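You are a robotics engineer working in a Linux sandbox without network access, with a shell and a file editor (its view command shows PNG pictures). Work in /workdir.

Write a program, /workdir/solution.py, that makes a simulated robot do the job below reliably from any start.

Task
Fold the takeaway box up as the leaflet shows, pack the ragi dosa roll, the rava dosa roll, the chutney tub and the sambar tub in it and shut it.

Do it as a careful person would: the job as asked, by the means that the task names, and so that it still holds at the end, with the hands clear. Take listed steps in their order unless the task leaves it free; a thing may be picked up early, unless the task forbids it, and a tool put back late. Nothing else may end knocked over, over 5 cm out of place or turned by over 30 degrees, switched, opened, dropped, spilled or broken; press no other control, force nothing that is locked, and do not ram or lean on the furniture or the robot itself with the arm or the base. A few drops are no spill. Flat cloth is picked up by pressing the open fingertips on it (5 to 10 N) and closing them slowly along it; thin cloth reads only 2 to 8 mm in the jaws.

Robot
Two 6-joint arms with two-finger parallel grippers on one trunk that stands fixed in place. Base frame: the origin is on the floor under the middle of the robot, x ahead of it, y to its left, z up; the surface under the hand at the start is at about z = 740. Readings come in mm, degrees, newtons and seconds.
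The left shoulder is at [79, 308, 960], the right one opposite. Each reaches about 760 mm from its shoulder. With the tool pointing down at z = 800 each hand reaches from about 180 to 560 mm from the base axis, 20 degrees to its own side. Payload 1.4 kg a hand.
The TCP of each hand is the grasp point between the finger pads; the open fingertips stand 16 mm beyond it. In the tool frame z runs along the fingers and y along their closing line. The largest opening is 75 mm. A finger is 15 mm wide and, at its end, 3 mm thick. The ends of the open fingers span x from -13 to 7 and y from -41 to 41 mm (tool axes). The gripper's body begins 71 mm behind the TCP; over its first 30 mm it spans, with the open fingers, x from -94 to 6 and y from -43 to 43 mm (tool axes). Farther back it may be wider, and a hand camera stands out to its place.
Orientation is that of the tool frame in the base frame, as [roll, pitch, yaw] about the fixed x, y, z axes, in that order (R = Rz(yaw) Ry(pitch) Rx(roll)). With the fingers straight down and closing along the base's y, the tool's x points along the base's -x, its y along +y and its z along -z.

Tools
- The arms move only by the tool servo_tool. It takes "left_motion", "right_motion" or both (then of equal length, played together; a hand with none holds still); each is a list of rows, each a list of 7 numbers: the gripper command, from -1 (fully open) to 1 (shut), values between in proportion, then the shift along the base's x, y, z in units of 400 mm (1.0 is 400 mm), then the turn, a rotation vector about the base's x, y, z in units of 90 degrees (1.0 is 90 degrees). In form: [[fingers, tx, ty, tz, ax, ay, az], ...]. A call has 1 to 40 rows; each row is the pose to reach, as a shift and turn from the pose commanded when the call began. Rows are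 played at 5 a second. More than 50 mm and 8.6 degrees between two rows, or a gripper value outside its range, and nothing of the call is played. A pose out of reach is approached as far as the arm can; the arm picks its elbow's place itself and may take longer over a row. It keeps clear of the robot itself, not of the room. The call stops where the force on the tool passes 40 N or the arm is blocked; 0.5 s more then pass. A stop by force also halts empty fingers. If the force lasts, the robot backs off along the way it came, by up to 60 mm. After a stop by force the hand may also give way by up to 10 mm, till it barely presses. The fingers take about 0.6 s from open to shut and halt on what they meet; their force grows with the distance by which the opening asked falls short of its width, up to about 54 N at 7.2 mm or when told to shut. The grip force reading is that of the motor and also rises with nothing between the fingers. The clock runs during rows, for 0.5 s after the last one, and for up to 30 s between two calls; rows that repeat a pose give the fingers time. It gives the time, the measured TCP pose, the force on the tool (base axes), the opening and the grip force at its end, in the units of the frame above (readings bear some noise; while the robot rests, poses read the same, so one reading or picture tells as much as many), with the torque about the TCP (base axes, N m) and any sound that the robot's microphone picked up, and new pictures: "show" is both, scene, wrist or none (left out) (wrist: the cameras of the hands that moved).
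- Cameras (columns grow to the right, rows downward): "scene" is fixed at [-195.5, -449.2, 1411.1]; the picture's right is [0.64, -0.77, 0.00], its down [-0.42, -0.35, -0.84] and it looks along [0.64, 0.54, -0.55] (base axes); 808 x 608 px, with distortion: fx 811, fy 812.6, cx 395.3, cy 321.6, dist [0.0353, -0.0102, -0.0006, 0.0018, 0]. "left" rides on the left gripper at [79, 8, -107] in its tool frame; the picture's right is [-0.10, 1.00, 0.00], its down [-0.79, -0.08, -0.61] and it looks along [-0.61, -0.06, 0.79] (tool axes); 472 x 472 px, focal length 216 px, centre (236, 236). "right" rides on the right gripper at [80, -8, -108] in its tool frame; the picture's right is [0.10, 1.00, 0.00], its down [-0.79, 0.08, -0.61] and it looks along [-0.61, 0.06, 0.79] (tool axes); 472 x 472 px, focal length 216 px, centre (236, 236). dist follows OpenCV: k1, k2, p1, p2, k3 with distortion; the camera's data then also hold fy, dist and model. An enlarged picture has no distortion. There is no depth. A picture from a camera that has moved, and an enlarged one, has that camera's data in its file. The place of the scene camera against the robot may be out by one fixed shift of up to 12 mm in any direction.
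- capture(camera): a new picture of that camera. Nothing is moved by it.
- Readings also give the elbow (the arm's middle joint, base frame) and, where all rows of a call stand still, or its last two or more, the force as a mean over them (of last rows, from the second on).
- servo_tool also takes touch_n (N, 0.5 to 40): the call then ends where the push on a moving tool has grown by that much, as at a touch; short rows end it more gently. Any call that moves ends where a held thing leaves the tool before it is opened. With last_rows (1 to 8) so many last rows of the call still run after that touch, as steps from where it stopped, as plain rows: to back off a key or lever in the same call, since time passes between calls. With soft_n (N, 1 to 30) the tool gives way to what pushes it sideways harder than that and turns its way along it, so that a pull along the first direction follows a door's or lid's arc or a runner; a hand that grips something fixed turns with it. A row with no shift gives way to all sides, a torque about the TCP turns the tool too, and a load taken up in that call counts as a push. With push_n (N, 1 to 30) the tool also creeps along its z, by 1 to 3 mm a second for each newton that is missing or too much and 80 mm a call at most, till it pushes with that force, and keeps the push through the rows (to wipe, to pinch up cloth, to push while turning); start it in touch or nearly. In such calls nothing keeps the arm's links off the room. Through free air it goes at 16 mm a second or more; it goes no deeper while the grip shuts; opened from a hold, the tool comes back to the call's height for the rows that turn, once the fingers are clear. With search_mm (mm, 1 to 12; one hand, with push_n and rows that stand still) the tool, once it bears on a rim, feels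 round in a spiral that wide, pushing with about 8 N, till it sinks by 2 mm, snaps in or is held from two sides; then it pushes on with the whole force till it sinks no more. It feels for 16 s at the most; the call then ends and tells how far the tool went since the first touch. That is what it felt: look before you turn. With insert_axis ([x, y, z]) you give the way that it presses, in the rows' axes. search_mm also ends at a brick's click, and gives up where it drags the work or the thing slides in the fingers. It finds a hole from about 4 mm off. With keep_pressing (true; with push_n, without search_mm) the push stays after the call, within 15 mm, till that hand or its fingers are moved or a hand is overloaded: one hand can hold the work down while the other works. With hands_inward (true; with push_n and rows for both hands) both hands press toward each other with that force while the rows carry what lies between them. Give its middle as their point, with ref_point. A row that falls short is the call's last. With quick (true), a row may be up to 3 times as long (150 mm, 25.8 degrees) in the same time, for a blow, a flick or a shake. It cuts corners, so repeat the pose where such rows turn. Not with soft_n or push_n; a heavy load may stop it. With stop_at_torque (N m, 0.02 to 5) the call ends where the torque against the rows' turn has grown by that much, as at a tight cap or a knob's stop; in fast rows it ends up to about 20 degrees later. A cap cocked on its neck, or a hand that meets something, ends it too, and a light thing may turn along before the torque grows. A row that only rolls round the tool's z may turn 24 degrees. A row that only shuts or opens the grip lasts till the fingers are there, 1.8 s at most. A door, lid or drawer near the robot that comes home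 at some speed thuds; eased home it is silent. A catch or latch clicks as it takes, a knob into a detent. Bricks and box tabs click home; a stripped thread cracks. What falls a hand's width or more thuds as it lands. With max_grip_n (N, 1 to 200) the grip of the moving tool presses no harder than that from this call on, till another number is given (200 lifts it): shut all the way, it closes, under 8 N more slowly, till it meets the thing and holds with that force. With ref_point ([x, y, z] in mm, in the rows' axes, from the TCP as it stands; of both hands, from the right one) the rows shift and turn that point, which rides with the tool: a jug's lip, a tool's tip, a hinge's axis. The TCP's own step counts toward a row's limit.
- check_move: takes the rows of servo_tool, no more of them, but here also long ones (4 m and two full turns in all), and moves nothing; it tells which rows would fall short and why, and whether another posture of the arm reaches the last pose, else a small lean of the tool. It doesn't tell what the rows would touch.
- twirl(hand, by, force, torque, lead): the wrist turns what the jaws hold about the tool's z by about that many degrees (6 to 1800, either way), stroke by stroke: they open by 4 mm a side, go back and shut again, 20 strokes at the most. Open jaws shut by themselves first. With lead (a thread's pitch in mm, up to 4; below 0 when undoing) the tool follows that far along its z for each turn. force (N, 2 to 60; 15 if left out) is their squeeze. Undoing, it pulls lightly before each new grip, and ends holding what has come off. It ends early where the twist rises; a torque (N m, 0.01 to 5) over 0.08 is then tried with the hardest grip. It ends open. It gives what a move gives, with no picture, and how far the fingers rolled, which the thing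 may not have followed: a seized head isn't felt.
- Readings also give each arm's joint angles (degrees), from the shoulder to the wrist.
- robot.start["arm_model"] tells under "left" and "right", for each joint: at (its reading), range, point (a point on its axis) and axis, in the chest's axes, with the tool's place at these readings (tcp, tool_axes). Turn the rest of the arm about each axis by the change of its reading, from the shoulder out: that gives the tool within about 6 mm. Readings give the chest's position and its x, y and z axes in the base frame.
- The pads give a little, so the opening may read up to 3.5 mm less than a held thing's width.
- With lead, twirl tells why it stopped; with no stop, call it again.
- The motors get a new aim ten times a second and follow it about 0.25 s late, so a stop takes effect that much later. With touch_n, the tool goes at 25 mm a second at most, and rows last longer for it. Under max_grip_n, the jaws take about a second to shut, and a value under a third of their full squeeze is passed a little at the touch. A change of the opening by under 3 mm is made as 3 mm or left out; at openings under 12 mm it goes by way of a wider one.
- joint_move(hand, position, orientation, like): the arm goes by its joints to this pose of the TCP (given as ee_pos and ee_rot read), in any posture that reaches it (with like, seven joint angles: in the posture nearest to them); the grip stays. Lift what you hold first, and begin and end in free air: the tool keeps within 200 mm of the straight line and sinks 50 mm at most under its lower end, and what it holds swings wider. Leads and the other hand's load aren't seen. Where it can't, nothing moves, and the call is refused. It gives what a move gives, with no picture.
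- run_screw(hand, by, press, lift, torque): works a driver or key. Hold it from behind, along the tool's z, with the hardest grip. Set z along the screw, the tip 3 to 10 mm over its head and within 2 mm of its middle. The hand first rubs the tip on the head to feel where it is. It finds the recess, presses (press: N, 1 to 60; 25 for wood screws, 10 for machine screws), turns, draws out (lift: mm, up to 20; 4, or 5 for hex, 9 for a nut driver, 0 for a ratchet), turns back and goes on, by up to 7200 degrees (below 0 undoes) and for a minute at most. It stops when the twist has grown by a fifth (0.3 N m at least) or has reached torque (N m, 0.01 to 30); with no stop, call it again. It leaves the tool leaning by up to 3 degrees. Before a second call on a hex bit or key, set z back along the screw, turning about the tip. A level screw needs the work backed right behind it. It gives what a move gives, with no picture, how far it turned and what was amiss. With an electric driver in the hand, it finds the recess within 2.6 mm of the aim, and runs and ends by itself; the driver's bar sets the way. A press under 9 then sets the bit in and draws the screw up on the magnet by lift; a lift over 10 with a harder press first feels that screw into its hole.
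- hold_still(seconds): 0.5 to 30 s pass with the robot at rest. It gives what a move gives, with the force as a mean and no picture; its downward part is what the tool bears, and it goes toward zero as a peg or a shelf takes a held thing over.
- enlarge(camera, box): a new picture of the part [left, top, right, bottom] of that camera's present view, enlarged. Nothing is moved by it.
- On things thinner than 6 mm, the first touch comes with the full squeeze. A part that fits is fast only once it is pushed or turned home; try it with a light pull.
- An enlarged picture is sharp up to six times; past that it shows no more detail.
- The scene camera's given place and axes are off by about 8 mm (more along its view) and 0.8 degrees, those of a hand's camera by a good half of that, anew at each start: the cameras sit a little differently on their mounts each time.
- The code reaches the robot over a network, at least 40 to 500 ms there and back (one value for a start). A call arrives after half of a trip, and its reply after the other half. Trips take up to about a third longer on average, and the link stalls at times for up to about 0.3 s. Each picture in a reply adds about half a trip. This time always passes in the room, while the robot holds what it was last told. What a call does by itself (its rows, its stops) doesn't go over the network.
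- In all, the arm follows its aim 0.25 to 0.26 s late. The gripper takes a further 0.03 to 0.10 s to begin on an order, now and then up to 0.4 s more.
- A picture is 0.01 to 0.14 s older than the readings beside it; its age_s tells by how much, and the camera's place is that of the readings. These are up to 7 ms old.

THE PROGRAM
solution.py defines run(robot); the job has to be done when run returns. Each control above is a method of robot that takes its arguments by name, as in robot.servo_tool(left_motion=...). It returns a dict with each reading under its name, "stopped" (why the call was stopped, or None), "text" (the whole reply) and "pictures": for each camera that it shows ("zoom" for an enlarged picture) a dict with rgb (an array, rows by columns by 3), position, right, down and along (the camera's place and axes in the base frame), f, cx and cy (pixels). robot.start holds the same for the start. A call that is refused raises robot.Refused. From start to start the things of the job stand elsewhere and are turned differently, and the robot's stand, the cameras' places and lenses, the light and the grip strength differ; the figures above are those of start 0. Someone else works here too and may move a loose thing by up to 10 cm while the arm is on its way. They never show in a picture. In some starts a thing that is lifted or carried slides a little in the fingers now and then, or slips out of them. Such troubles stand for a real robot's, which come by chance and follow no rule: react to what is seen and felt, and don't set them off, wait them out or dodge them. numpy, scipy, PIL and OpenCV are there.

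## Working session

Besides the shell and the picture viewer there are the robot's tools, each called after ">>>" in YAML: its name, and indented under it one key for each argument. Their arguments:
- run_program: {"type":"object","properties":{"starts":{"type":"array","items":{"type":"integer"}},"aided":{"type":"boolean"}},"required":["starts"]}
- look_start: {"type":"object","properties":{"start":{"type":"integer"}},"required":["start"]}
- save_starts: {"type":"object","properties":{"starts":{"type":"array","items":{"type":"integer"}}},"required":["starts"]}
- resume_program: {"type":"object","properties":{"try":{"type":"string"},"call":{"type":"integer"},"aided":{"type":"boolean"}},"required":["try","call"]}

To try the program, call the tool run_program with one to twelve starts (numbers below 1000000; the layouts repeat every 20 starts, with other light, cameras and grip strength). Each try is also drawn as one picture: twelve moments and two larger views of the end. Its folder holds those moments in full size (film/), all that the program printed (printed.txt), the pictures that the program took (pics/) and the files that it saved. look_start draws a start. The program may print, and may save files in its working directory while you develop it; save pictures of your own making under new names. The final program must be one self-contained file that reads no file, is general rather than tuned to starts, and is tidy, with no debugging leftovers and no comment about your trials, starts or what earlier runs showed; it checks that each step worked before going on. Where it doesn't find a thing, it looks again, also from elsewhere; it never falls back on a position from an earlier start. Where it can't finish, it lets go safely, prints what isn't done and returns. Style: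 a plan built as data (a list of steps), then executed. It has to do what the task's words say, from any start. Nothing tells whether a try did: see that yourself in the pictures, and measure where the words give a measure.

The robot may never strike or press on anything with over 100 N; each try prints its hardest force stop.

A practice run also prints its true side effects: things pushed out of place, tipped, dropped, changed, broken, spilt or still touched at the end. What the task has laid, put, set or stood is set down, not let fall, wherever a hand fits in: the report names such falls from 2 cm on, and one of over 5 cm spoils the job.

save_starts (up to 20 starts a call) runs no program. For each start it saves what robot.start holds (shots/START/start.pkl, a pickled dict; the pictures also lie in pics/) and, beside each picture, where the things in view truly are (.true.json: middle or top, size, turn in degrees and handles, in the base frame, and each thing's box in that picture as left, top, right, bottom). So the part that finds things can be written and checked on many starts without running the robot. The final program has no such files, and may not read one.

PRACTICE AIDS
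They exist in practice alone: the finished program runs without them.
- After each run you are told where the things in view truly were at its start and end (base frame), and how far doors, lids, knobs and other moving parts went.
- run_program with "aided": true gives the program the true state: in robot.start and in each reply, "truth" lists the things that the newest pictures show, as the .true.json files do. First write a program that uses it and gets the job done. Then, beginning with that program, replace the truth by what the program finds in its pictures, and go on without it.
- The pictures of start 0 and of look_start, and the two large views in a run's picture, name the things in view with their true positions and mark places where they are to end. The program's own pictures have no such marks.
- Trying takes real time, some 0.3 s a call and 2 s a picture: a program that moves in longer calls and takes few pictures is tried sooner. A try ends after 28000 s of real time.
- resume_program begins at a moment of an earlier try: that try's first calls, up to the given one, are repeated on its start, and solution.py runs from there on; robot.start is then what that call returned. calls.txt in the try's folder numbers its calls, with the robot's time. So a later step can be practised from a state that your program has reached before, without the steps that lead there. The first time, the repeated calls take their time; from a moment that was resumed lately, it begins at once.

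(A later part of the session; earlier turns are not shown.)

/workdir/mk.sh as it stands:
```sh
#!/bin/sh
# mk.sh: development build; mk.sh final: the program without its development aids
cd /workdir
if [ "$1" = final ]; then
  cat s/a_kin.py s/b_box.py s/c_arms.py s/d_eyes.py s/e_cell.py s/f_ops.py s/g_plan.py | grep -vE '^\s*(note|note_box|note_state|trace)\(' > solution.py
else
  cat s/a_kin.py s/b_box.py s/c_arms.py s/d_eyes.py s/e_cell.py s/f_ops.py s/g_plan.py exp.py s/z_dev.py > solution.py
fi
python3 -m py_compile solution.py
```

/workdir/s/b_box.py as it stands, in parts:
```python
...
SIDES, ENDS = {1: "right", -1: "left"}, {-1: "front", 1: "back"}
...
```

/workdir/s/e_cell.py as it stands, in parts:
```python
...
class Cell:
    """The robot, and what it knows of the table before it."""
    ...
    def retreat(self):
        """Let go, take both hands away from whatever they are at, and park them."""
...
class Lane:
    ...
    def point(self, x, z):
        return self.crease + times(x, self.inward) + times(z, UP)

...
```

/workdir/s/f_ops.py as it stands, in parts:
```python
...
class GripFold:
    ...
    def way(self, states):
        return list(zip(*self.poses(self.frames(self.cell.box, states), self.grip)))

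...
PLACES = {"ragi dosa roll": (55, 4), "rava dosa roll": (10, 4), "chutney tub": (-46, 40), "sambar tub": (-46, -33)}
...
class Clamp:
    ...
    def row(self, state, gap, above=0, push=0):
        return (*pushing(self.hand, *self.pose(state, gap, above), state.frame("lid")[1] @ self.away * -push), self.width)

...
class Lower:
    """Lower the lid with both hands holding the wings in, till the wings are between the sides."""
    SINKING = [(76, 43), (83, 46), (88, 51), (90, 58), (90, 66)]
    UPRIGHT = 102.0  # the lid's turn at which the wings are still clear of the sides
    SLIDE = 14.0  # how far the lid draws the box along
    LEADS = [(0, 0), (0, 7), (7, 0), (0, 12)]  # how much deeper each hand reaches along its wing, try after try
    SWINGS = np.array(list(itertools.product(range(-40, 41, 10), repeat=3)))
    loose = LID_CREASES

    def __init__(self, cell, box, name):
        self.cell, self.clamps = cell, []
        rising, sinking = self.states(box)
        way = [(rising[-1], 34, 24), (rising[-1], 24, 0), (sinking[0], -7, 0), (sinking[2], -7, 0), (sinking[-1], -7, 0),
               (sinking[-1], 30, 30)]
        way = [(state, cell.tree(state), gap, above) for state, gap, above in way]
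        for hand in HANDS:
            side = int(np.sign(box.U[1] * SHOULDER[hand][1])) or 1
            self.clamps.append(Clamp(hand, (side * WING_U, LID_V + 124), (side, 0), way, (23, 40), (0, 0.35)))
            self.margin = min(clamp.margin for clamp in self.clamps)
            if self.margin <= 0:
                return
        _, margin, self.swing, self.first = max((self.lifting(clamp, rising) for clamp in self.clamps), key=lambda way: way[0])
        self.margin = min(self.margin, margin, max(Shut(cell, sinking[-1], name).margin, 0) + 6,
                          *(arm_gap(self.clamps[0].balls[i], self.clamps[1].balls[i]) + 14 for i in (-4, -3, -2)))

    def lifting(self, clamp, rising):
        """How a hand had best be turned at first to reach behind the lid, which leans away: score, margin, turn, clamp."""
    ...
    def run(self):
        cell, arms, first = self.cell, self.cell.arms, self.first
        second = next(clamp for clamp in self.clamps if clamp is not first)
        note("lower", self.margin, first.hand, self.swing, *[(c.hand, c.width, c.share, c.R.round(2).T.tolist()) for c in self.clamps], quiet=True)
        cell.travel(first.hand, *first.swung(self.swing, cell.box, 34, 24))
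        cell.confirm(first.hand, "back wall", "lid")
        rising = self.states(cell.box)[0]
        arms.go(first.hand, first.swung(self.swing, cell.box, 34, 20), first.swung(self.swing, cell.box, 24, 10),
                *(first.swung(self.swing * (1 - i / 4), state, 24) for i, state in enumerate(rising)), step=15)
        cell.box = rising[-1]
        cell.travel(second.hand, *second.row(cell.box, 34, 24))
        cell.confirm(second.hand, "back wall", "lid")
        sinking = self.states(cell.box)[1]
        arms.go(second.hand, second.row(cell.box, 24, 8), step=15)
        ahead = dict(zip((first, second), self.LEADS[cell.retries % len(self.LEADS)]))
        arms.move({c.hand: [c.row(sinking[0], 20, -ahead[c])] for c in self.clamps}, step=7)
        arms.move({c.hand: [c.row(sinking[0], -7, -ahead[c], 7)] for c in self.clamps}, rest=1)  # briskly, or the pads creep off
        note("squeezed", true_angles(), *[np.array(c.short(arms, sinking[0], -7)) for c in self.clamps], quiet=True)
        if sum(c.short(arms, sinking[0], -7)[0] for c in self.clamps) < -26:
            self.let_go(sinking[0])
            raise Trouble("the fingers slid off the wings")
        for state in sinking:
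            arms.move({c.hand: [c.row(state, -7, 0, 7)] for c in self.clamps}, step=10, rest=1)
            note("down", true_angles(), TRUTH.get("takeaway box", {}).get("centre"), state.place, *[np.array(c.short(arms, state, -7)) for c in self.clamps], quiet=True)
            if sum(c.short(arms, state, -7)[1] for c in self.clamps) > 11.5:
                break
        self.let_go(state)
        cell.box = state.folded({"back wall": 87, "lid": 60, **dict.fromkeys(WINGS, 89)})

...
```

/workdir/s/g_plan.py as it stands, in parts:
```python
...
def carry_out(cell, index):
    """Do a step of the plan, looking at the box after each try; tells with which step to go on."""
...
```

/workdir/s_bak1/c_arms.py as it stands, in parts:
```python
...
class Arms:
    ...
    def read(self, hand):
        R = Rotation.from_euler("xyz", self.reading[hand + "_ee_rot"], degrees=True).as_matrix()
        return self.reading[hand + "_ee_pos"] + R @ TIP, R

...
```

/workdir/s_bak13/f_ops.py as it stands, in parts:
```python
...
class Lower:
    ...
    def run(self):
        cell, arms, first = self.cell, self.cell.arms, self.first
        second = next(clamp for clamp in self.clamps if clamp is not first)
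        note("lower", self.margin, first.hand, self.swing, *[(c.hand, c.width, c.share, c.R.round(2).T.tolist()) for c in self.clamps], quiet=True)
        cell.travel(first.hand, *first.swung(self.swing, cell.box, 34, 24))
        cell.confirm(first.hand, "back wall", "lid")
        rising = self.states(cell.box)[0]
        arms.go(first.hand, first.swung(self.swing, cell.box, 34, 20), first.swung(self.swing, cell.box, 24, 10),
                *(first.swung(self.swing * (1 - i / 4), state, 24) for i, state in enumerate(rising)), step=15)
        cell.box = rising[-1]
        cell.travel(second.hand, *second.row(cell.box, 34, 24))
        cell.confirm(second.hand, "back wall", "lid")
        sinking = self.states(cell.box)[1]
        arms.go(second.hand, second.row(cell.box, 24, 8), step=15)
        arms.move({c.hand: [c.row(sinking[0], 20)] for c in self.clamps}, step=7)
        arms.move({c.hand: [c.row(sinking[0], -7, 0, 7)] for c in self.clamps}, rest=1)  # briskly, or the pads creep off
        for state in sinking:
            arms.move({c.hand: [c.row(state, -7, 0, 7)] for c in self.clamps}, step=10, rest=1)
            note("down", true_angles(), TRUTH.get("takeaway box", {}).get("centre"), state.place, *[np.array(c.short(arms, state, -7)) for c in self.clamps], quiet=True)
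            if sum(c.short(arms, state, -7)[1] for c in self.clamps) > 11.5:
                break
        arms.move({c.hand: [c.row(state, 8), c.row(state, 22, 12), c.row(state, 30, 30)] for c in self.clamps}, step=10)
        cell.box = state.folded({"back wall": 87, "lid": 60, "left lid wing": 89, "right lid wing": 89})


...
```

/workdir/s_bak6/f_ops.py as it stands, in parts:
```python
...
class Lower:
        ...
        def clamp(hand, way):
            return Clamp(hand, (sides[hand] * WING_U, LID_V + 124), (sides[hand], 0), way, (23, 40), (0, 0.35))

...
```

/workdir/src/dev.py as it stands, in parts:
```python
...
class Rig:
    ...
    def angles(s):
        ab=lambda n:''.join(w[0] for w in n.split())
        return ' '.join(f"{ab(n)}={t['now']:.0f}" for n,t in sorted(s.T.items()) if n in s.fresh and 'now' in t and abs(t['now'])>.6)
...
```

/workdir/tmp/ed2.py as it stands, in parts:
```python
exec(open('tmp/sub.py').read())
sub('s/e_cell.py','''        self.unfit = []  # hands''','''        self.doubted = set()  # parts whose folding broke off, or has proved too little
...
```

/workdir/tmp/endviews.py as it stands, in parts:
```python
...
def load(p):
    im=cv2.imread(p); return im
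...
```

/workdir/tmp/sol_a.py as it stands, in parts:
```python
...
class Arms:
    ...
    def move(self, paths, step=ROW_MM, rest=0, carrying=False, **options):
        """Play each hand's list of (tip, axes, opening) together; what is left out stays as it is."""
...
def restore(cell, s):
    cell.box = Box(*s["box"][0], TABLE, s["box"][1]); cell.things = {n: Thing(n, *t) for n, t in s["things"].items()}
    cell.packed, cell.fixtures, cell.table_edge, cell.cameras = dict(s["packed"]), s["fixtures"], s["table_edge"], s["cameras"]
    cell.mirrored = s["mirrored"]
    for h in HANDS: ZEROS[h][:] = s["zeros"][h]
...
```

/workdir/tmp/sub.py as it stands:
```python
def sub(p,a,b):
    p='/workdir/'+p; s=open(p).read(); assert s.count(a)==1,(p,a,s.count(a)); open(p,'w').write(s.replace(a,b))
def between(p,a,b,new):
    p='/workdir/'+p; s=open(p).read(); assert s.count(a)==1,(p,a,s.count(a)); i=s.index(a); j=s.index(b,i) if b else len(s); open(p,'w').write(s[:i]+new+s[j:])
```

```bash
cd /workdir && sed -n 420,716p s/f_ops.py; cat s/z_dev.py; cat tmp/dry.sh
```

```text
    RAISING = [(40, 36, 72), (32, 42, 70), (22, 48, 68), (11, 54, 66), (0, 60, 62), (0, 72, 58), (0, 84, 55), (0, 95, 52)]
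    CLOSING = [(25, 120, 50), (37, 120, 45), (48, 116, 40), (58, 110, 35), (68, 104, 30), (78, 98, 30)]
    loose = [BACK_CREASES]

    def __init__(self, cell, box, name):
        self.cell, self.margin = cell, -100.0
        tree = cell.tree()
        rows = [*self.APPROACH, *(self.raising(*state) for state in self.RAISING), *map(self.closing, self.CLOSING)]
        motion = [self.tilted(box, angle) for angle in (0, self.TILT / 2, self.TILT)]
        for hand, u, camera in itertools.product(HANDS, (0, -25, 25), (1, -1)):
            lane = Lane(cell, hand, box.at(u, END_V), -box.V, camera)
            work, margin = lane.judge([(*row, 0, 3, 0) for row in rows], tree)
            margin = min(margin, 30 - abs(u) / 4)
            if margin <= max(self.margin, 0):
                continue
            grip = WallGrip(cell, box, [OTHER[hand]], [("front wall", u)], motion, work[:len(rows) - 3])
            if min(margin, grip.margin) > self.margin:
                self.margin, self.lane, self.grip, self.u = min(margin, grip.margin), lane, grip, u

    @staticmethod
    def tilted(box, angle):
        spin, pivot = turn(box.U, angle), box.at(0, -END_V)
        return spin, pivot - spin @ pivot

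    def raising(self, tilt, rise, lean):
        return (2 * END_V * (1 - cos(tilt)) - self.REACH * cos(rise) - 4, 2 * END_V * sin(tilt) + self.REACH * sin(rise), lean)

    @staticmethod
    def closing(state):
        angle, along, lean = state
        return along * sin(angle) - 2, 56 + along * cos(angle), lean

    def run(self):
        cell, arms, lane, grip = self.cell, self.cell.arms, self.lane, self.grip
        grip.take()
        box = cell.box
        lane.crease, lane.inward = box.at(self.u, END_V), -box.V
        cell.travel(lane.hand, *lane.pose(*self.APPROACH[0], 0), 0)

        def holder(tilt, push=0 * UP, at=None):
            spin, shift = self.tilted(box, tilt)
            return pushing(grip.hand, spin @ grip.tip + shift, spin @ grip.R, push, at)

        def push(x, z, lean, tilt, rise, newtons):
            force = newtons * mix(UP, lane.inward, rise)
            arms.move({lane.hand: [pushing(lane.hand, *lane.pose(x, z, lean, 0), force)],
                       grip.hand: [holder(tilt, -force, lane.point(x, z))]}, step=20)
            trace(lane, -1)

        arms.go(grip.hand, *(holder(tilt) for tilt in np.linspace(0, self.TILT, 9)), step=20)
        lane.stroke([(*row, 0, 0, 0) for row in self.APPROACH[1:]], step=30)
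        for i, (tilt, rise, lean) in enumerate(self.RAISING):
            push(*self.raising(tilt, rise, lean), tilt, rise, min(2 * i, 4))
        for state in self.CLOSING[:2]:
            push(*self.closing(state), 0, 90 + state[0], 3)
        arms.go(grip.hand, (grip.tip, grip.R))
        arms.go(grip.hand, (None, None, 28), rest=2)
        away = grip.tip + UP * 46
        arms.go(grip.hand, (away - box.V * 3,), (away - box.V * 70,), step=15)
        for state in self.CLOSING[2:]:
            lane.put(*self.closing(state), 0, (1, -3), step=15)
        lane.stroke([(*self.closing(state), 0, 0, -3) for state in self.CLOSING[-2:1:-1]], step=25)
        arms.go(grip.hand, (away - box.V * 26, None, OPEN), (grip.tip - box.V * 26,), step=15)
        arms.go(grip.hand, (grip.tip - box.V * 6, None, 0), step=8, rest=3)
        lane.stroke([(x, z, 50, 0, 0, 0) for x, z in ((60, 150), (20, 170), (-30, 175), (-90, 175), (-130, 190))], step=30)
        grip.let_go()
        cell.box = box.folded({"back wall": 43, "lid": 35})


# ----------------------------------------------------------------- packing

PLACES = {"ragi dosa roll": (55, 4), "rava dosa roll": (10, 4), "chutney tub": (-46, 40), "sambar tub": (-46, -33)}


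def misplacement(cell, name):
    """How far a thing is from its place in the box, where it leaves room for the rest, the wings and the flap."""
    if name not in cell.packed:
        return 1000.0
    du, dv, yaw = np.subtract(cell.packed[name], (*PLACES[name], 0))
    return max(abs(du) + 70 * abs(sin(yaw)) * ("roll" in name), 0.7 * abs(dv))


def pack(cell, box, name):
    """A tub that no one grip takes from where it stands into the box is brought to a handier place first."""
    work = Pack(cell, box, name)
    if work.margin < 5 and "tub" in name and name in cell.things:
        stops = cell.things[name].foot + 130 * heading(np.arange(0, 360, 20))
        crowded = (cell.tree(box).query(stops)[0] < 80) | (stops[:, 0] < cell.table_edge + 60)
        awkward = np.abs(np.minimum(*(norm(stops - shoulder) for shoulder in SHOULDER.values())) - 360) + 1000 * crowded
        if awkward.min() < 1000:
            fetch = Pack(cell, box, name, stops[np.argmin(awkward)])
            fetch.margin = min(fetch.margin + 12, 5)  # a last resort is tried even with no room to spare
            return max(work, fetch, key=lambda option: option.margin)
    return work


class Pack:
    """Take a roll or a tub and set it down at its place in the box, or at a stop on the way; a roll is to lie along v."""
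    loose = ()

    def __init__(self, cell, box, name, stop=None):
        self.cell, self.name, self.stop, self.margin, best = cell, name, stop, -100.0, -1e9
        contents = cell.contents(box)
        thing = self.thing = contents.pop(name, None) or cell.things[name]
        self.roll = "roll" in name
        # The jaws never shut on a roll so far as to dent it.
        self.opening, self.closed, self.squeeze = (44 if name in cell.packed else 50, 27.2, 4.5) if self.roll else (72, 0, 9)
        across = thing.yaw + (np.array([0, 180]) if self.roll else np.arange(0, 360, 20))
        placed = box.yaw + (np.array([0, 180]) if self.roll else np.arange(0, 360, 30))
        slants = (12, 24, 31, 36, 41, 46) + (() if stop is None else (52, 58, 64))
        leans, cants = [0] + [s * slant for slant in slants for s in (1, -1)], (0, 12, -12) if self.roll else (0,)
        across, placed, lean, cant = np.array(list(itertools.product(across, placed, leans, cants))).T

        def axes(closing):
            along = heading(closing + 90)
            return aim(mix(mix(-UP, heading(closing), cant), along, lean), along)

        R0, R1 = axes(across), axes(placed)
        height = np.maximum(overhang(R0) + 3 + 25 * np.abs(sin(cant)), 7)
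        offset = times(height, UP) + times(8 * np.tan(np.radians(np.abs(lean))), R0[..., 2] * [1, 1, 0])
        pick = thing.foot + offset
        put = self.goal(box) + np.einsum("nij,nkj,nk->ni", R1, R0, offset)
        tree = cKDTree(np.vstack([cell.clutter(name, "platter"), box.points(without=("base",))]
                                 + [other.points for other in contents.values()]))
        line_of_sight = np.linspace(self.stand_off(pick, R0) + R0 @ CAMERA, pick, 12)[:8]
        in_view = 3 * tree.query(line_of_sight, distance_upper_bound=30)[0].min(axis=0) - 20
        for hand in HANDS:
            margin = np.minimum(1.5 * inverse(hand, pick, R0)[1] - 12, in_view)
            for tips, R, width in ((pick, R0, self.opening), (self.stand_off(pick, R0), R0, self.opening),
                                   (pick + UP * 40, R0, self.opening),
                                   *((put + UP * lift, R1, thing.size[0] + 6) for lift in (0, 35, 70))):
                balls, room = body(hand, tips, R, width)
                floor = (balls[:, :, 2] - RADII)[:, BEHIND > 25].min(axis=1) - cell.level
                margin = np.minimum.reduce([margin, room + 12, 4 * room, 3 * clearance(balls, tree) + 12, 3 * floor])
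            score = np.minimum(margin, 24) - 0.15 * np.abs(lean) - 0.4 * np.abs(cant)
            i = np.argmax(score)
            if score[i] > best:
                best, self.margin, self.hand = score[i], margin[i], hand
                self.pick, self.put_axes = (pick[i], R0[i]), R1[i]

    def goal(self, box):
        return box.at(*PLACES[self.name], CARD + 1) if self.stop is None else self.stop + UP

    @staticmethod
    def stand_off(tip, R):
        return tip + 30 * (UP - R[..., 2])

    def sight(self, tolerance):
        """Correct the thing's place and the grip by the hand's camera; along a low line of sight that tells little."""
        cell, before, (tip, R), view = self.cell, self.thing, self.pick, self.cell.look(self.hand)
        cell.forget(self.name, before.foot)
        if not cell.spot(self.name, [view], 0.4):
            raise Trouble(f"the {self.name} is not where it was")
        seen = cell.loads()[self.name]
        cell.forget(self.name, seen.foot)
        ray, shift = unit(seen.foot + UP * seen.size[2] - view.eye), seen.foot - before.foot
        ahead = unit(ray * [1, 1, 0])
        shift -= ahead * np.clip(shift @ ahead, -40, 40) * ramp(-ray[2], sin(58), sin(27))
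        askew = self.roll * wrap(2 * (seen.yaw - before.yaw)) / 2
        if norm(shift) > tolerance or abs(askew) > 12:
            raise Trouble(f"the {self.name} is not where it was")
        foot, spin = before.foot + shift, turn(UP, askew)
        tip, R = foot + spin @ (tip - before.foot), spin @ R
        nearer = unit(R[:, 0] * [1, 1, 0]) * np.sign(R[:2, 0] @ (SHOULDER[self.hand] - tip)[:2])
        tips = [tip + nearer * k for k in range(0, 25 if self.roll else 10, 3) if inverse(self.hand, tip + nearer * k, R)[1] > 5]
        if not tips:
            raise Trouble(f"the {self.name} is out of reach")
        self.thing, self.pick = Thing(self.name, *foot[:2], seen.yaw, foot[2]), (tips[0], R)
        return self.pick

    def take(self):
        arms, hand = self.cell.arms, self.hand
        self.cell.travel(hand, self.stand_off(*self.pick), self.pick[1], self.opening)
        for height in (32, 0):
            tip, R = self.sight(10 + height / 2)
            arms.go(hand, (tip + height * (UP - R[:, 2] / 4), R), step=12, rest=1)
        arms.go(hand, (None, None, self.thing.size[0] + 2), rest=2)
        arms.go(hand, (None, None, self.closed), rest=7, max_grip_n=self.squeeze)
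        while self.roll and arms.grip(hand) < 1.7 and self.closed > 22:  # on its side, a roll is narrower
            self.closed -= 3.1
            arms.go(hand, (None, None, self.closed), rest=5)
        note("  held %.1f %.1f" % (arms.width(hand), arms.grip(hand)), quiet=True)
        self.load = (self.thing.points[::3] - tip) @ R
        if not self.holding():
            arms.go(hand, (None, None, self.opening), rest=4, max_grip_n=200)
            raise Trouble(f"the {self.name} is not in the jaws")

    def holding(self):
        return self.cell.arms.grip(self.hand) > 1 and abs(self.cell.arms.width(self.hand) - self.thing.size[0] + 3) < 10

    def set_down(self, tip, R):
        arms, hand = self.cell.arms, self.hand
        with contextlib.suppress(Trouble):
            arms.go(hand, (tip + UP * 12, R), step=15, carrying=True)
            arms.go(hand, (tip,), step=5, rest=1, carrying=True)
        note("  at %.1f %.1f" % (arms.width(hand), arms.grip(hand)), arms.force(hand, tip), quiet=True)
        arms.go(hand, (None, None, max(arms.width(hand), self.thing.size[0] - 5) + 9), rest=4, max_grip_n=200)
        arms.go(hand, (tip + UP * 70,), step=15)

    def carry(self, tip, R):
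        cell = self.cell
        cell.arms.travel(self.hand, tip + UP * 70, R, self.closed, cell.tree(cell.box), cell.level, self.load)
        if not self.holding():
            raise Trouble(f"the {self.name} slipped out of the jaws")

    def run(self):
        cell, arms, hand, box, R = self.cell, self.cell.arms, self.hand, self.cell.box, self.put_axes
        note("pack", self.name, hand, self.margin, self.pick[1][:, 2], self.pick[0] - self.thing.foot, quiet=True)
        self.take()
        tip = self.goal(box) + R @ self.pick[1].T @ (self.pick[0] - self.thing.foot)
        try:
            arms.go(hand, (self.pick[0] + UP * 40,), step=12, carrying=True)
            self.carry(tip, R)
            if self.stop is None:
                cell.confirm(hand, held=tip + UP * 70 + self.load @ R.T)
        except Trouble:
            if self.holding():
                cell.unfit.append((hand, inverse(hand, tip + UP * 70, R)[0]))
                self.carry(*self.pick)
                self.set_down(*self.pick)
            else:
                cell.forget(self.name, arms.pose(hand)[0])
            raise
        cell.forget(self.name, box.origin if self.stop is None else self.stop)
        shift, spin = box.change_to(cell.box)
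        self.set_down(spin @ tip + shift, spin @ R)


# ---------------------------------------------------------------- shutting

def lid_turn(box):
    return box.angles["back wall"] + box.angles["lid"]


class Clamp:
    """An open hand astride an edge of the lid: one finger on the lid, the other's pad against what hangs from it."""
    AXES = fan((20, 30, 40, 50, 60, 70), range(0, 360, 15), range(0, 360, 10))[0] * [[1], [-1], [-1]]

    def __init__(self, hand, point, away, way, depths, shares):
        """way: (box, tree, gap, above) all along the work; shares: how much the hand may turn along with the lid."""
        self.hand, self.point, self.away = hand, np.array([*point, 0.0]), np.array([*away, 0.0])
        bearing = [state for state, _, gap, _ in way if gap < 0]
        self.middle, self.margin, best = (lid_turn(bearing[0]) + lid_turn(bearing[-1])) / 2, -100.0, (-1e9, None)
        for self.width, self.share in itertools.product((52, 63, 74), shares):
            self.R = self.AXES
            for state in bearing[0], bearing[-1]:
                R, span = self.axes(state)
                depth = (span + self.pad_end(R, -self.away) - self.pad_end(R, UP))[:, 2] - CARD / 2
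                self.R = self.R[(depths[0] < depth) & (span[:, 2] < depths[1]) & (span @ self.away > 0.7 * self.width)
                                & (R[..., 2] @ self.away < -0.25) & (R[:, 2, 2] > 0.25)]
            margin, swept = np.full(len(self.R), 40.0), []
            for state, tree, gap, above in way if len(self.R) else ():
                balls, room = body(hand, *self.pose(state, gap, above), self.width)
                margin = np.minimum.reduce([margin, room + 4, 3 * clearance(balls, tree, True) + 18])
                swept.append(balls)
            aside = swept and swept[-2][:, -10:-3, 1].mean(axis=1) * np.sign(SHOULDER[hand][1])
            for i in np.argsort(-np.minimum(margin, 24) - 0.03 * np.array(aside))[:1]:
                score = min(margin[i], 24) + 0.03 * aside[i]
                if score > best[0]:
                    best = score, (self.R[i], self.width, self.share, margin[i], np.array(swept)[:, i])
        if best[1]:
            self.R, self.width, self.share, self.margin, self.balls = best[1]

    @staticmethod
    def pad_end(R, way):
        """From the middle of a pad's edge to the end of it that lies foremost in a direction."""
        return times(10 * np.tanh(8 * R[..., 0] @ way) - 3, R[..., 0])

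    def axes(self, state):
        """The tool's axes, and the line from the finger on the lid to the other, in the lid's frame."""
        R = turn([1, 0, 0], (self.share - 1) * (lid_turn(state) - self.middle)) @ self.R
        return R, times(self.width * np.sign(R[..., 1] @ self.away), R[..., 1])

    def pose(self, state, gap, above=0):
        """The pose with one finger so high over the lid and the other so far outside the crease."""
        (R, span), (shift, axes) = self.axes(state), state.frame("lid")
        tip = self.point + gap * self.away - self.pad_end(R, -self.away) - span / 2
        tip[..., 2] = span[..., 2] / 2 - self.pad_end(R, UP)[..., 2] - CARD / 2 - above
        return shift + tip @ axes.T, axes @ R

    def row(self, state, gap, above=0, push=0):
        return (*pushing(self.hand, *self.pose(state, gap, above), state.frame("lid")[1] @ self.away * -push), self.width)

    def swung(self, swing, state, gap, above=0):
        """A row turned by a rotation vector about the finger on the lid."""
        (tip, R), axes = self.pose(state, gap, above), state.frame("lid")[1]
        spin, half = Rotation.from_rotvec(swing, degrees=True).as_matrix(), axes @ self.axes(state)[1] / 2
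        return tip - half + spin @ half + self.pad_end(R, axes[:, 2]) - self.pad_end(spin @ R, axes[:, 2]), spin @ R, self.width

    def short(self, arms, state, gap):
        """How far the hand stays outside a pose, and how far back along its fingers."""
        tip, R = self.pose(state, gap)
        miss = arms.pose(self.hand)[0] - tip
        return miss @ state.frame("lid")[1] @ self.away, -miss @ R[:, 2]


class Lower:
# development aids (not part of the final program)
import pickle
np.set_printoptions(precision=1, suppress=True, linewidth=200)
TRUTH, FRESH, SHOTS, LOG, DETAIL, CELLS = {}, set(), [], [], [], []
AB = lambda n: "".join(w[0] for w in n.split())


def absorb(reply):
    if "truth" in reply:
        FRESH.clear()
    for t in reply.get("truth", []):
        n = t["name"].replace("takeaway box ", ""); TRUTH[n] = t; FRESH.add(n)


def note(*words, quiet=False, same_line=False):
    f = lambda w: f"{w:.0f}" if isinstance(w, float) and abs(w) > 1 else {AB(k): round(v) for k, v in w.items()} if isinstance(w, dict) else w
    line = " ".join(str(f(w)) for w in words)
    DETAIL.append(f"[{len(LOG) + len(SHOTS)} t={CELLS[-1].arms.reading['t']:.0f}] " + line)
    if not quiet:
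        print(line, end=" | " if same_line else "\n")


def true_angles():
    return " ".join(f"{AB(n)}={t['now']:.0f}" for n, t in sorted(TRUTH.items()) if n in FRESH and "now" in t and abs(t["now"]) > 1.6)


def note_box(tag, cell, views, box=None):
    box, b = box or cell.box, TRUTH.get("takeaway box")
    miss = np.r_[box.origin[:2] - b["centre"][:2], wrap(box.yaw - b["yaw"])] if b else ""
    parts = [f"{AB(n)}={a:.0f}" + (f"({TRUTH[n]['now']:.0f})" if n in FRESH and abs(TRUTH[n]["now"] - a) > 3 else "")
             for n, a in box.angles.items() if n != "base" and (abs(a) > 3 or n in FRESH and abs(TRUTH[n]["now"]) > 3)]
    note(tag, box.place.round(), miss, [round(float(fits(box, v)), 2) for v in views], *([views[0].error] if tag == "confirm" else []), *parts, quiet=True)
    SHOTS[-1]["fit"] = (box.place, box.angles)


def trace(lane, finger):
    note("   lane %.0f,%.0f F%.0f,%.0f" % (*lane.where(finger), *lane.felt(finger)), true_angles(), quiet=True)


_play, _picture, _init = Arms.play, Cell.picture, Cell.__init__
def _logged(self, rows, *a):
    reading = self.reading
    try:
        return _play(self, rows, *a)
    finally:
        absorb(self.reading)
        LOG.append((rows, {k: v for k, v in self.reading.items() if k not in ("pictures", "text")}))
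def _shot(cell, hand):
    out = _picture(cell, hand)
    SHOTS.append(dict(n=len(LOG) + len(SHOTS), args=({k: v for k, v in out[0].items() if k != "rgb"}, *out[1:]), lens=dict(cell.cameras), known=dict(TRUTH), fresh=set(FRESH), zeros={h: z.copy() for h, z in ZEROS.items()},
                      box=cell.box and (cell.box.place, cell.box.angles), packed=dict(cell.packed)))
    return out
class Spy:
    def __init__(self, robot): self.robot = robot
    def __getattr__(self, name): return getattr(self.robot, name)
    def capture(self, **k):
        reply = self.robot.capture(**k); absorb(reply); return reply
def _made(cell, robot):
    _init(cell, Spy(robot)); CELLS.append(cell); absorb(robot.start)
Arms.play, Cell.picture, Cell.__init__ = _logged, _shot, _made


def state(cell):
    return dict(box=cell.box and (cell.box.place, cell.box.angles), things={n: (*t.foot[:2], t.yaw, t.foot[2]) for n, t in cell.things.items()}, packed=dict(cell.packed),
                fixtures=cell.fixtures, table_edge=cell.table_edge, mirrored=cell.mirrored, cameras=dict(cell.cameras), zeros={h: z.copy() for h, z in ZEROS.items()})
def restore(cell, s):
    cell.box = Box(*s["box"][0], TABLE, s["box"][1]); cell.things = {n: Thing(n, *t) for n, t in s["things"].items()}
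    cell.packed, cell.fixtures, cell.table_edge, cell.cameras = dict(s["packed"]), s["fixtures"], s["table_edge"], s["cameras"]
    cell.mirrored = s["mirrored"]
    for h in HANDS: ZEROS[h][:] = s["zeros"][h]
STATES = []
def note_state(cell, tag):
    STATES.append((len(LOG) + len(SHOTS), tag, state(cell)))


_run = run
def run(robot):
    try:
        _run(robot)
    finally:
        pickle.dump(LOG, open("log.pkl", "wb")); pickle.dump(SHOTS, open("shots.pkl", "wb")); pickle.dump(STATES, open("states.pkl", "wb"))
        open("detail.txt", "w").write("\n".join(DETAIL) + "\n")
#!/bin/bash
# dry.sh N... : dry runs on two cores
cd /workdir; export OMP_NUM_THREADS=1 OPENBLAS_NUM_THREADS=1
printf "%s\n" "$@" | xargs -P2 -I{} sh -c 'python3 tmp/fake.py {} > tmp/dry{}.txt 2>&1'
for i in "$@"; do grep -v "^peak" tmp/dry$i.txt | sed 's/ *LOW MARGIN \(.\)[a-z]* \(-[0-9]*\) \[[^]]*\]//g; s/Not done:.*//; s/The box is folded, packed and shut./OK/' | tr '\n' ' ' | cut -c1-650; echo; done
```

```bash
cd /workdir && cat > tmp/e1.py <<'EOF'
exec(open('tmp/sub.py').read())
p='s/f_ops.py'
sub(p,"""    LEADS = [(0, 0), (0, 7), (7, 0), (0, 12)]  # how much deeper each hand reaches along its wing, try after try
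""","")
sub(p,"""        _, margin, self.swing, self.first = max((self.lifting(clamp, rising) for clamp in self.clamps), key=lambda way: way[0])
""","""        leaders = sorted(self.clamps, key=lambda clamp: box.angles[f"{SIDES[np.sign(clamp.point[0])]} wing"])
        if cell.retries:  # the hands take turns at leading, the one at the flatter wing first
            del leaders[cell.retries % 2]
        _, margin, self.swing, self.first = max((self.lifting(clamp, rising) for clamp in leaders), key=lambda way: way[0])
""")
sub(p,"""        ahead = dict(zip((first, second), self.LEADS[cell.retries % len(self.LEADS)]))
        arms.move({c.hand: [c.row(sinking[0], 20, -ahead[c])] for c in self.clamps}, step=7)
        arms.move({c.hand: [c.row(sinking[0], -7, -ahead[c], 7)] for c in self.clamps}, rest=1)  # briskly, or the pads creep off
""","""        arms.move({c.hand: [c.row(sinking[0], 20)] for c in self.clamps}, step=7)
        arms.move({c.hand: [c.row(sinking[0], -7, 0, 7)] for c in self.clamps}, rest=1)  # briskly, or the pads creep off
""")
EOF
python3 tmp/e1.py; grep -n "WINGS =\|SIDES =" s/*.py; diff <(sed -n '/class Lower/,/class Shut/p' s_bak13/f_ops.py) <(sed -n '/class Lower/,/class Shut/p' s/f_ops.py)
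cat > exp.py <<'EOF'


def run(robot):
    cell = Cell(robot)
    s = pickle.load(open("/workdir/tmp/off_110_start219.pkl", "rb"))
    s["box"] = ((385.0, 0.0, 268.0), pickle.load(open("/workdir/tmp/b219_827.pkl", "rb"))[1])
    s["things"] = {"platter": s["things"]["platter"]}
    s["packed"] = {n: (*p, 0) for n, p in PLACES.items()}
    restore(cell, s)
    done = 10
    try:
        for _ in range(4):
            if done < 12:
                done = carry_out(cell, done)
    except Trouble as trouble:
        print(trouble)
        cell.retreat()
EOF
./mk.sh
```

```text
s/b_box.py:38:WINGS = [name for name in NAMES if name.endswith("wing")]
s/f_ops.py:721:    SWINGS = np.array(list(itertools.product(range(-40, 41, 10), repeat=3)))
21c21,24
<         _, margin, self.swing, self.first = max((self.lifting(clamp, rising) for clamp in self.clamps), key=lambda way: way[0])
---
>         leaders = sorted(self.clamps, key=lambda clamp: box.angles[f"{SIDES[np.sign(clamp.point[0])]} wing"])
>         if cell.retries:  # the hands take turns at leading, the one at the flatter wing first
>             del leaders[cell.retries % 2]
>         _, margin, self.swing, self.first = max((self.lifting(clamp, rising) for clamp in leaders), key=lambda way: way[0])
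39c42
<         inside = rising[-1].folded({f"{side} lid wing": 100 for side in SIDES.values()})
---
>         inside = rising[-1].folded(dict.fromkeys(WINGS, 100))
59a63,66
>         note("squeezed", true_angles(), *[np.array(c.short(arms, sinking[0], -7)) for c in self.clamps], quiet=True)
>         if sum(c.short(arms, sinking[0], -7)[0] for c in self.clamps) < -26:
>             self.let_go(sinking[0])
>             raise Trouble("the fingers slid off the wings")
65,66c72,76
<         arms.move({c.hand: [c.row(state, 8), c.row(state, 22, 12), c.row(state, 30, 30)] for c in self.clamps}, step=10)
<         cell.box = state.folded({"back wall": 87, "lid": 60, "left lid wing": 89, "right lid wing": 89})
---
>         self.let_go(state)
>         cell.box = state.folded({"back wall": 87, "lid": 60, **dict.fromkeys(WINGS, 89)})
> 
>     def let_go(self, state):
>         self.cell.arms.move({c.hand: [c.row(state, 8), c.row(state, 22, 12), c.row(state, 30, 30)] for c in self.clamps}, step=10)
```

```bash
cd /workdir && sed -n 1,45p s/b_box.py
```

```text
# ----------------------------------------------------------------- the box

# In the box's frame u runs across and v toward the lid, from the middle of the base.
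CARD = 3.0
SIDE_U, END_V, EAR_V, WALL = 91.6, 96.5, 93.2, 53.1
LID_V, FLAP_V, WING_U = 149.6, 332.8, 87.0


def panel_table():
    """name: (parent, point on the crease, direction away from the crease, outline), all as it lies flat."""
    def strip(u0, v0, u1, v1):
        return [(-u0, v0), (u0, v0), (u1, v1), (-u1, v1)]

    table = {
        "base": (None, (0, 0), (0, 1), strip(SIDE_U, -END_V, SIDE_U, END_V)),
        "front wall": ("base", (0, -END_V), (0, -1), strip(93.5, -END_V, 93.5, -149.7)),
        "wall top": ("front wall", (0, -149.7), (0, -1), strip(89.5, -149.7, 89.5, -156.3)),
        "inner wall": ("wall top", (0, -156.3), (0, -1), strip(89.5, -156.3, 86.5, -207.5)),
        "back wall": ("base", (0, END_V), (0, 1), strip(92, END_V, 92, LID_V)),
        "lid": ("back wall", (0, LID_V), (0, 1), strip(WING_U, LID_V, WING_U, FLAP_V)),
        "lid flap": ("lid", (0, FLAP_V), (0, 1), strip(82, FLAP_V, 70, 377)),
    }
    for s, side in SIDES.items():
        table[f"{side} side"] = ("base", (s * SIDE_U, 0), (s, 0),
                                 [(s * SIDE_U, -94), (s * 144.8, -94), (s * 144.8, 94), (s * SIDE_U, 94)])
        wing = [(WING_U, 155), (110, 167), (125, 184), (133, 204), (133, 307), (WING_U, 325)]
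        table[f"{side} lid wing"] = ("lid", (s * WING_U, 0), (s, 0), [(s * u, v) for u, v in wing])
        for t, end in ENDS.items():
            ear = [(95, EAR_V), (143, EAR_V), (143, 133), (133, 153), (95, 153)]
            table[f"{side} {end} ear"] = (f"{side} side", (0, t * EAR_V), (0, t), [(s * u, t * v) for u, v in ear])
    return table


SIDES, ENDS = {1: "right", -1: "left"}, {-1: "front", 1: "back"}
PANELS = panel_table()
NAMES = list(PANELS)
WINGS = [name for name in NAMES if name.endswith("wing")]
PARENTS = [NAMES.index(parent or "base") for parent, _, _, _ in PANELS.values()]
CREASES = np.array([(*crease, 0.0) for _, crease, _, _ in PANELS.values()])
CREASE_LINES = np.array([(away[1], -away[0], 0.0) for _, _, away, _ in PANELS.values()])


def signs(name):
    """On which side of the base a panel hangs, along u and along v."""
```

>>> resume_program:
  try: "110_start219"
  call: 776
  aided: true

```text
start 219: the program crashed; ended at 1398 s after 0 calls; force stops 0; side effects: none; picture: runs/114_start219/film.png
truly, at the start (base frame, mm): takeaway box middle [349.0, 138.0, 741.0], turned 173.0 degrees; ragi dosa roll middle [309.0, -444.0, 756.0], turned 100.0 degrees; takeaway box inside top [349.0, 136.0, 743.0], turned 173.0 degrees; rava dosa roll middle [301.0, -384.0, 756.0], turned 97.0 degrees; chutney tub middle [538.0, 378.0, 754.0], turned 66.0 degrees; sambar tub middle [231.0, 498.0, 754.0], turned -67.0 degrees; steel dosa platter middle [305.0, -414.0, 744.0], turned 98.0 degrees; takeaway box lid flap middle [303.0, -214.0, 741.0], turned to 0.0 degrees (shut 90.0, open 0.0); takeaway box right front ear middle [248.0, 275.0, 741.0], turned to -0.0 degrees (shut 90.0, open 0.0); takeaway box inner wall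 middle [372.0, 319.0, 741.0], turned to -0.0 degrees (shut 90.0, open 0.0); takeaway box wall top middle [369.0, 290.0, 741.0], turned to -0.0 degrees (shut 90.0, open 0.0); takeaway box front wall middle [365.0, 260.0, 741.0], turned to -0.0 degrees (shut 90.0, open 0.0); takeaway box lid middle [318.0, -101.0, 741.0], turned to 0.0 degrees (shut 90.0, open 0.0); takeaway box left lid wing middle [424.0, -119.0, 741.0], turned to 0.0 degrees (shut 90.0, open 0.0); takeaway box right side middle [232.0, 153.0, 741.0], turned to 0.0 degrees (shut 90.0, open 0.0); takeaway box right lid wing middle [210.0, -91.0, 741.0], turned to 0.0 degrees (shut 90.0, open 0.0)
truly, at the end (base frame, mm): takeaway box middle [383.0, -6.0, 741.0], turned -94.0 degrees; ragi dosa roll middle [382.0, -61.0, 755.0], turned 86.0 degrees; takeaway box inside top [385.0, -6.0, 743.0], turned -94.0 degrees; rava dosa roll middle [387.0, -16.0, 755.0], turned 85.0 degrees; chutney tub middle [428.0, 33.0, 757.0], turned 33.0 degrees; sambar tub middle [355.0, 38.0, 757.0], turned -180.0 degrees; steel dosa platter middle [305.0, -414.0, 744.0], turned 98.0 degrees; takeaway box left side middle [390.0, 86.0, 768.0], turned to 89.2 degrees (shut 90.0, open 0.0); takeaway box right side middle [376.0, -97.0, 768.0], turned to 90.2 degrees (shut 90.0, open 0.0); takeaway box left front ear middle [295.0, 63.0, 768.0], turned to 89.6 degrees (shut 90.0, open 0.0); takeaway box right lid wing middle [515.0, -111.0, 875.0], turned to 68.9 degrees (shut 90.0, open 0.0); takeaway box left lid wing middle [530.0, 80.0, 875.0], turned to 63.0 degrees (shut 90.0, open 0.0); takeaway box right back ear middle [472.0, -75.0, 768.0], turned to 89.3 degrees (shut 90.0, open 0.0); takeaway box wall top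 middle [290.0, 1.0, 795.0], turned to 83.1 degrees (shut 90.0, open 0.0); takeaway box left back ear middle [483.0, 49.0, 768.0], turned to 85.8 degrees (shut 90.0, open 0.0); takeaway box inner wall middle [294.0, 1.0, 769.0], turned to 96.1 degrees (shut 90.0, open 0.0)
truly, parts that move: takeaway box lid flap turns from 90 (shut) to 0 (open) degrees: 0 at the start, 0 to 0 on the way, 0 at the end; takeaway box right front ear turns from 90 (shut) to 0 (open) degrees: -0 at the start, -0 to -0 on the way, -0 at the end; takeaway box inner wall turns from 90 (shut) to 0 (open) degrees: -0 at the start, -0 to 96.1 on the way, 96.1 at the end; takeaway box wall top turns from 90 (shut) to 0 (open) degrees: -0 at the start, -0 to 83.1 on the way, 83.1 at the end; takeaway box front wall turns from 90 (shut) to 0 (open) degrees: -0 at the start, -0 to -0 on the way, -0 at the end; takeaway box lid turns from 90 (shut) to 0 (open) degrees: 0 at the start, 0 to 0 on the way, 0 at the end; takeaway box left lid wing turns from 90 (shut) to 0 (open) degrees: 0 at the start, 0 to 63 on the way, 63 at the end; takeaway box right side turns from 90 (shut) to 0 (open) degrees: 0 at the start, 0 to 90.2 on the way, 90.2 at the end
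Traceback (most recent call last):
  File "solution.py", line 2388, in run
    _run(robot)
    ~~~~^^^^^^^
  File "solution.py", line 2306, in run
    done = carry_out(cell, done)
  File "solution.py", line 2242, in carry_out
    work, part = arrange(cell, best_work, step.place)
                 ~~~~~~~^^^^^^^^^^^^^^^^^^^^^^^^^^^^^
  File "solution.py", line 1376, in arrange
    work, part = plan(box.moved(*poses[index]))
                 ~~~~^^^^^^^^^^^^^^^^^^^^^^^^^^
  File "solution.py", line 2236, in best_work
    return max(((step.work(cell, box, part), part) for part in todo), key=lambda pair: pair[0].margin)
  File "solution.py", line 2236, in <genexpr>
    return max(((step.work(cell, box, part), part) for part in todo), key=lambda pair: pair[0].margin)
                 ~~~~~~~~~^^^^^^^^^^^^^^^^^
  File "solution.py", line 2023, in __init__
    leaders = sorted(self.clamps, key=lambda clamp: box.angles[f"{SIDES[np.sign(clamp.point[0])]} wing"])
  File "solution.py", line 2023, in <lambda>
    leaders = sorted(self.clamps, key=lambda clamp: box.angles[f"{SIDES[np.sign(clamp.point[0])]} wing"])
                                                    ~~~~~~~~~~^^^^^^^^^^^^^^^^^^^^^^^^^^^^^^^^^^^^^^^^^^
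KeyError: 'left wing'
```

```bash
cd /workdir && sed -i 's/{SIDES\[np.sign(clamp.point\[0\])\]} wing"/{SIDES[np.sign(clamp.point[0])]} lid wing"/' s/f_ops.py && ./mk.sh && grep -n "lid wing\"\])" solution.py
```

```text
2023:        leaders = sorted(self.clamps, key=lambda clamp: box.angles[f"{SIDES[np.sign(clamp.point[0])]} lid wing"])
```

>>> resume_program:
  try: "110_start219"
  call: 776
  aided: true

```text
start 219: the program ran to its end; ended at 1930 s after 242 calls; force stops 4, the hardest at 40 N; side effects: none; picture: runs/115_start219/film.png
truly, at the start (base frame, mm): takeaway box middle [349.0, 138.0, 741.0], turned 173.0 degrees; ragi dosa roll middle [309.0, -444.0, 756.0], turned 100.0 degrees; takeaway box inside top [349.0, 136.0, 743.0], turned 173.0 degrees; rava dosa roll middle [301.0, -384.0, 756.0], turned 97.0 degrees; chutney tub middle [538.0, 378.0, 754.0], turned 66.0 degrees; sambar tub middle [231.0, 498.0, 754.0], turned -67.0 degrees; steel dosa platter middle [305.0, -414.0, 744.0], turned 98.0 degrees; takeaway box lid flap middle [303.0, -214.0, 741.0], turned to 0.0 degrees (shut 90.0, open 0.0); takeaway box right front ear middle [248.0, 275.0, 741.0], turned to -0.0 degrees (shut 90.0, open 0.0); takeaway box inner wall middle [372.0, 319.0, 741.0], turned to -0.0 degrees (shut 90.0, open 0.0); takeaway box wall top middle [369.0, 290.0, 741.0], turned to -0.0 degrees (shut 90.0, open 0.0); takeaway box front wall middle [365.0, 260.0, 741.0], turned to -0.0 degrees (shut 90.0, open 0.0); takeaway box lid middle [318.0, -101.0, 741.0], turned to 0.0 degrees (shut 90.0, open 0.0); takeaway box left lid wing middle [424.0, -119.0, 741.0], turned to 0.0 degrees (shut 90.0, open 0.0); takeaway box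 right side middle [232.0, 153.0, 741.0], turned to 0.0 degrees (shut 90.0, open 0.0); takeaway box right lid wing middle [210.0, -91.0, 741.0], turned to 0.0 degrees (shut 90.0, open 0.0)
truly, at the end (base frame, mm): takeaway box middle [381.0, 7.0, 741.0], turned -90.0 degrees; ragi dosa roll middle [388.0, -44.0, 755.0], turned 89.0 degrees; takeaway box inside top [383.0, 7.0, 743.0], turned -90.0 degrees; rava dosa roll middle [390.0, 0.0, 755.0], turned 87.0 degrees; chutney tub middle [429.0, 48.0, 757.0], turned 36.0 degrees; sambar tub middle [354.0, 51.0, 757.0], turned -178.0 degrees; steel dosa platter middle [305.0, -414.0, 744.0], turned 98.0 degrees; takeaway box left side middle [381.0, 99.0, 768.0], turned to 88.9 degrees (shut 90.0, open 0.0); takeaway box left lid wing middle [500.0, 112.0, 877.0], turned to 33.9 degrees (shut 90.0, open 0.0); takeaway box right side middle [381.0, -85.0, 768.0], turned to 88.9 degrees (shut 90.0, open 0.0); takeaway box right lid wing middle [491.0, -85.0, 876.0], turned to 75.1 degrees (shut 90.0, open 0.0); takeaway box left back ear middle [476.0, 70.0, 769.0], turned to 86.1 degrees (shut 90.0, open 0.0); takeaway box wall top middle [288.0, 7.0, 795.0], turned to 83.2 degrees (shut 90.0, open 0.0); takeaway box inner wall middle [292.0, 7.0, 769.0], turned to 96.0 degrees (shut 90.0, open 0.0); takeaway box front wall middle [284.0, 7.0, 768.0], turned to 89.5 degrees (shut 90.0, open 0.0); takeaway box lid flap middle [490.0, 7.0, 973.0], turned to 66.7 degrees (shut 90.0, open 0.0)
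truly, parts that move: takeaway box lid flap turns from 90 (shut) to 0 (open) degrees: 0 at the start, 0 to 67.4 on the way, 66.7 at the end; takeaway box right front ear turns from 90 (shut) to 0 (open) degrees: -0 at the start, -0 to -0 on the way, -0 at the end; takeaway box inner wall turns from 90 (shut) to 0 (open) degrees: -0 at the start, -0 to 96.8 on the way, 96 at the end; takeaway box wall top turns from 90 (shut) to 0 (open) degrees: -0 at the start, -0 to 84.2 on the way, 83.2 at the end; takeaway box front wall turns from 90 (shut) to 0 (open) degrees: -0 at the start, -0 to 89.6 on the way, 89.5 at the end; takeaway box lid turns from 90 (shut) to 0 (open) degrees: 0 at the start, 0 to 75.7 on the way, 41.7 at the end; takeaway box left lid wing turns from 90 (shut) to 0 (open) degrees: 0 at the start, 0 to 82.1 on the way, 33.9 at the end; takeaway box right side turns from 90 (shut) to 0 (open) degrees: 0 at the start, 0 to 90.2 on the way, 88.9 at the end
1482s l 50 (32) | 1576s l 30 (40) | lid: stopped in row 8 (left hand): the force on the tool passed its limit at 40 N (the readings are from after the stop); the commanded pose is now the measured one
1654s l 32 (42) | lid: the fingers slid off the wings
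1709s l 33 (42) | lid: stopped in row 8 (left hand): the force on the tool passed its limit at 40 N (the readings are from after the stop); the commanded pose is now the measured one
1784s l 35 (42) | lid: the fingers slid off the wings
1856s l 35 (42) | lid: the fingers slid off the wings
1930s l 36 (42) | it did not come out as it should
```

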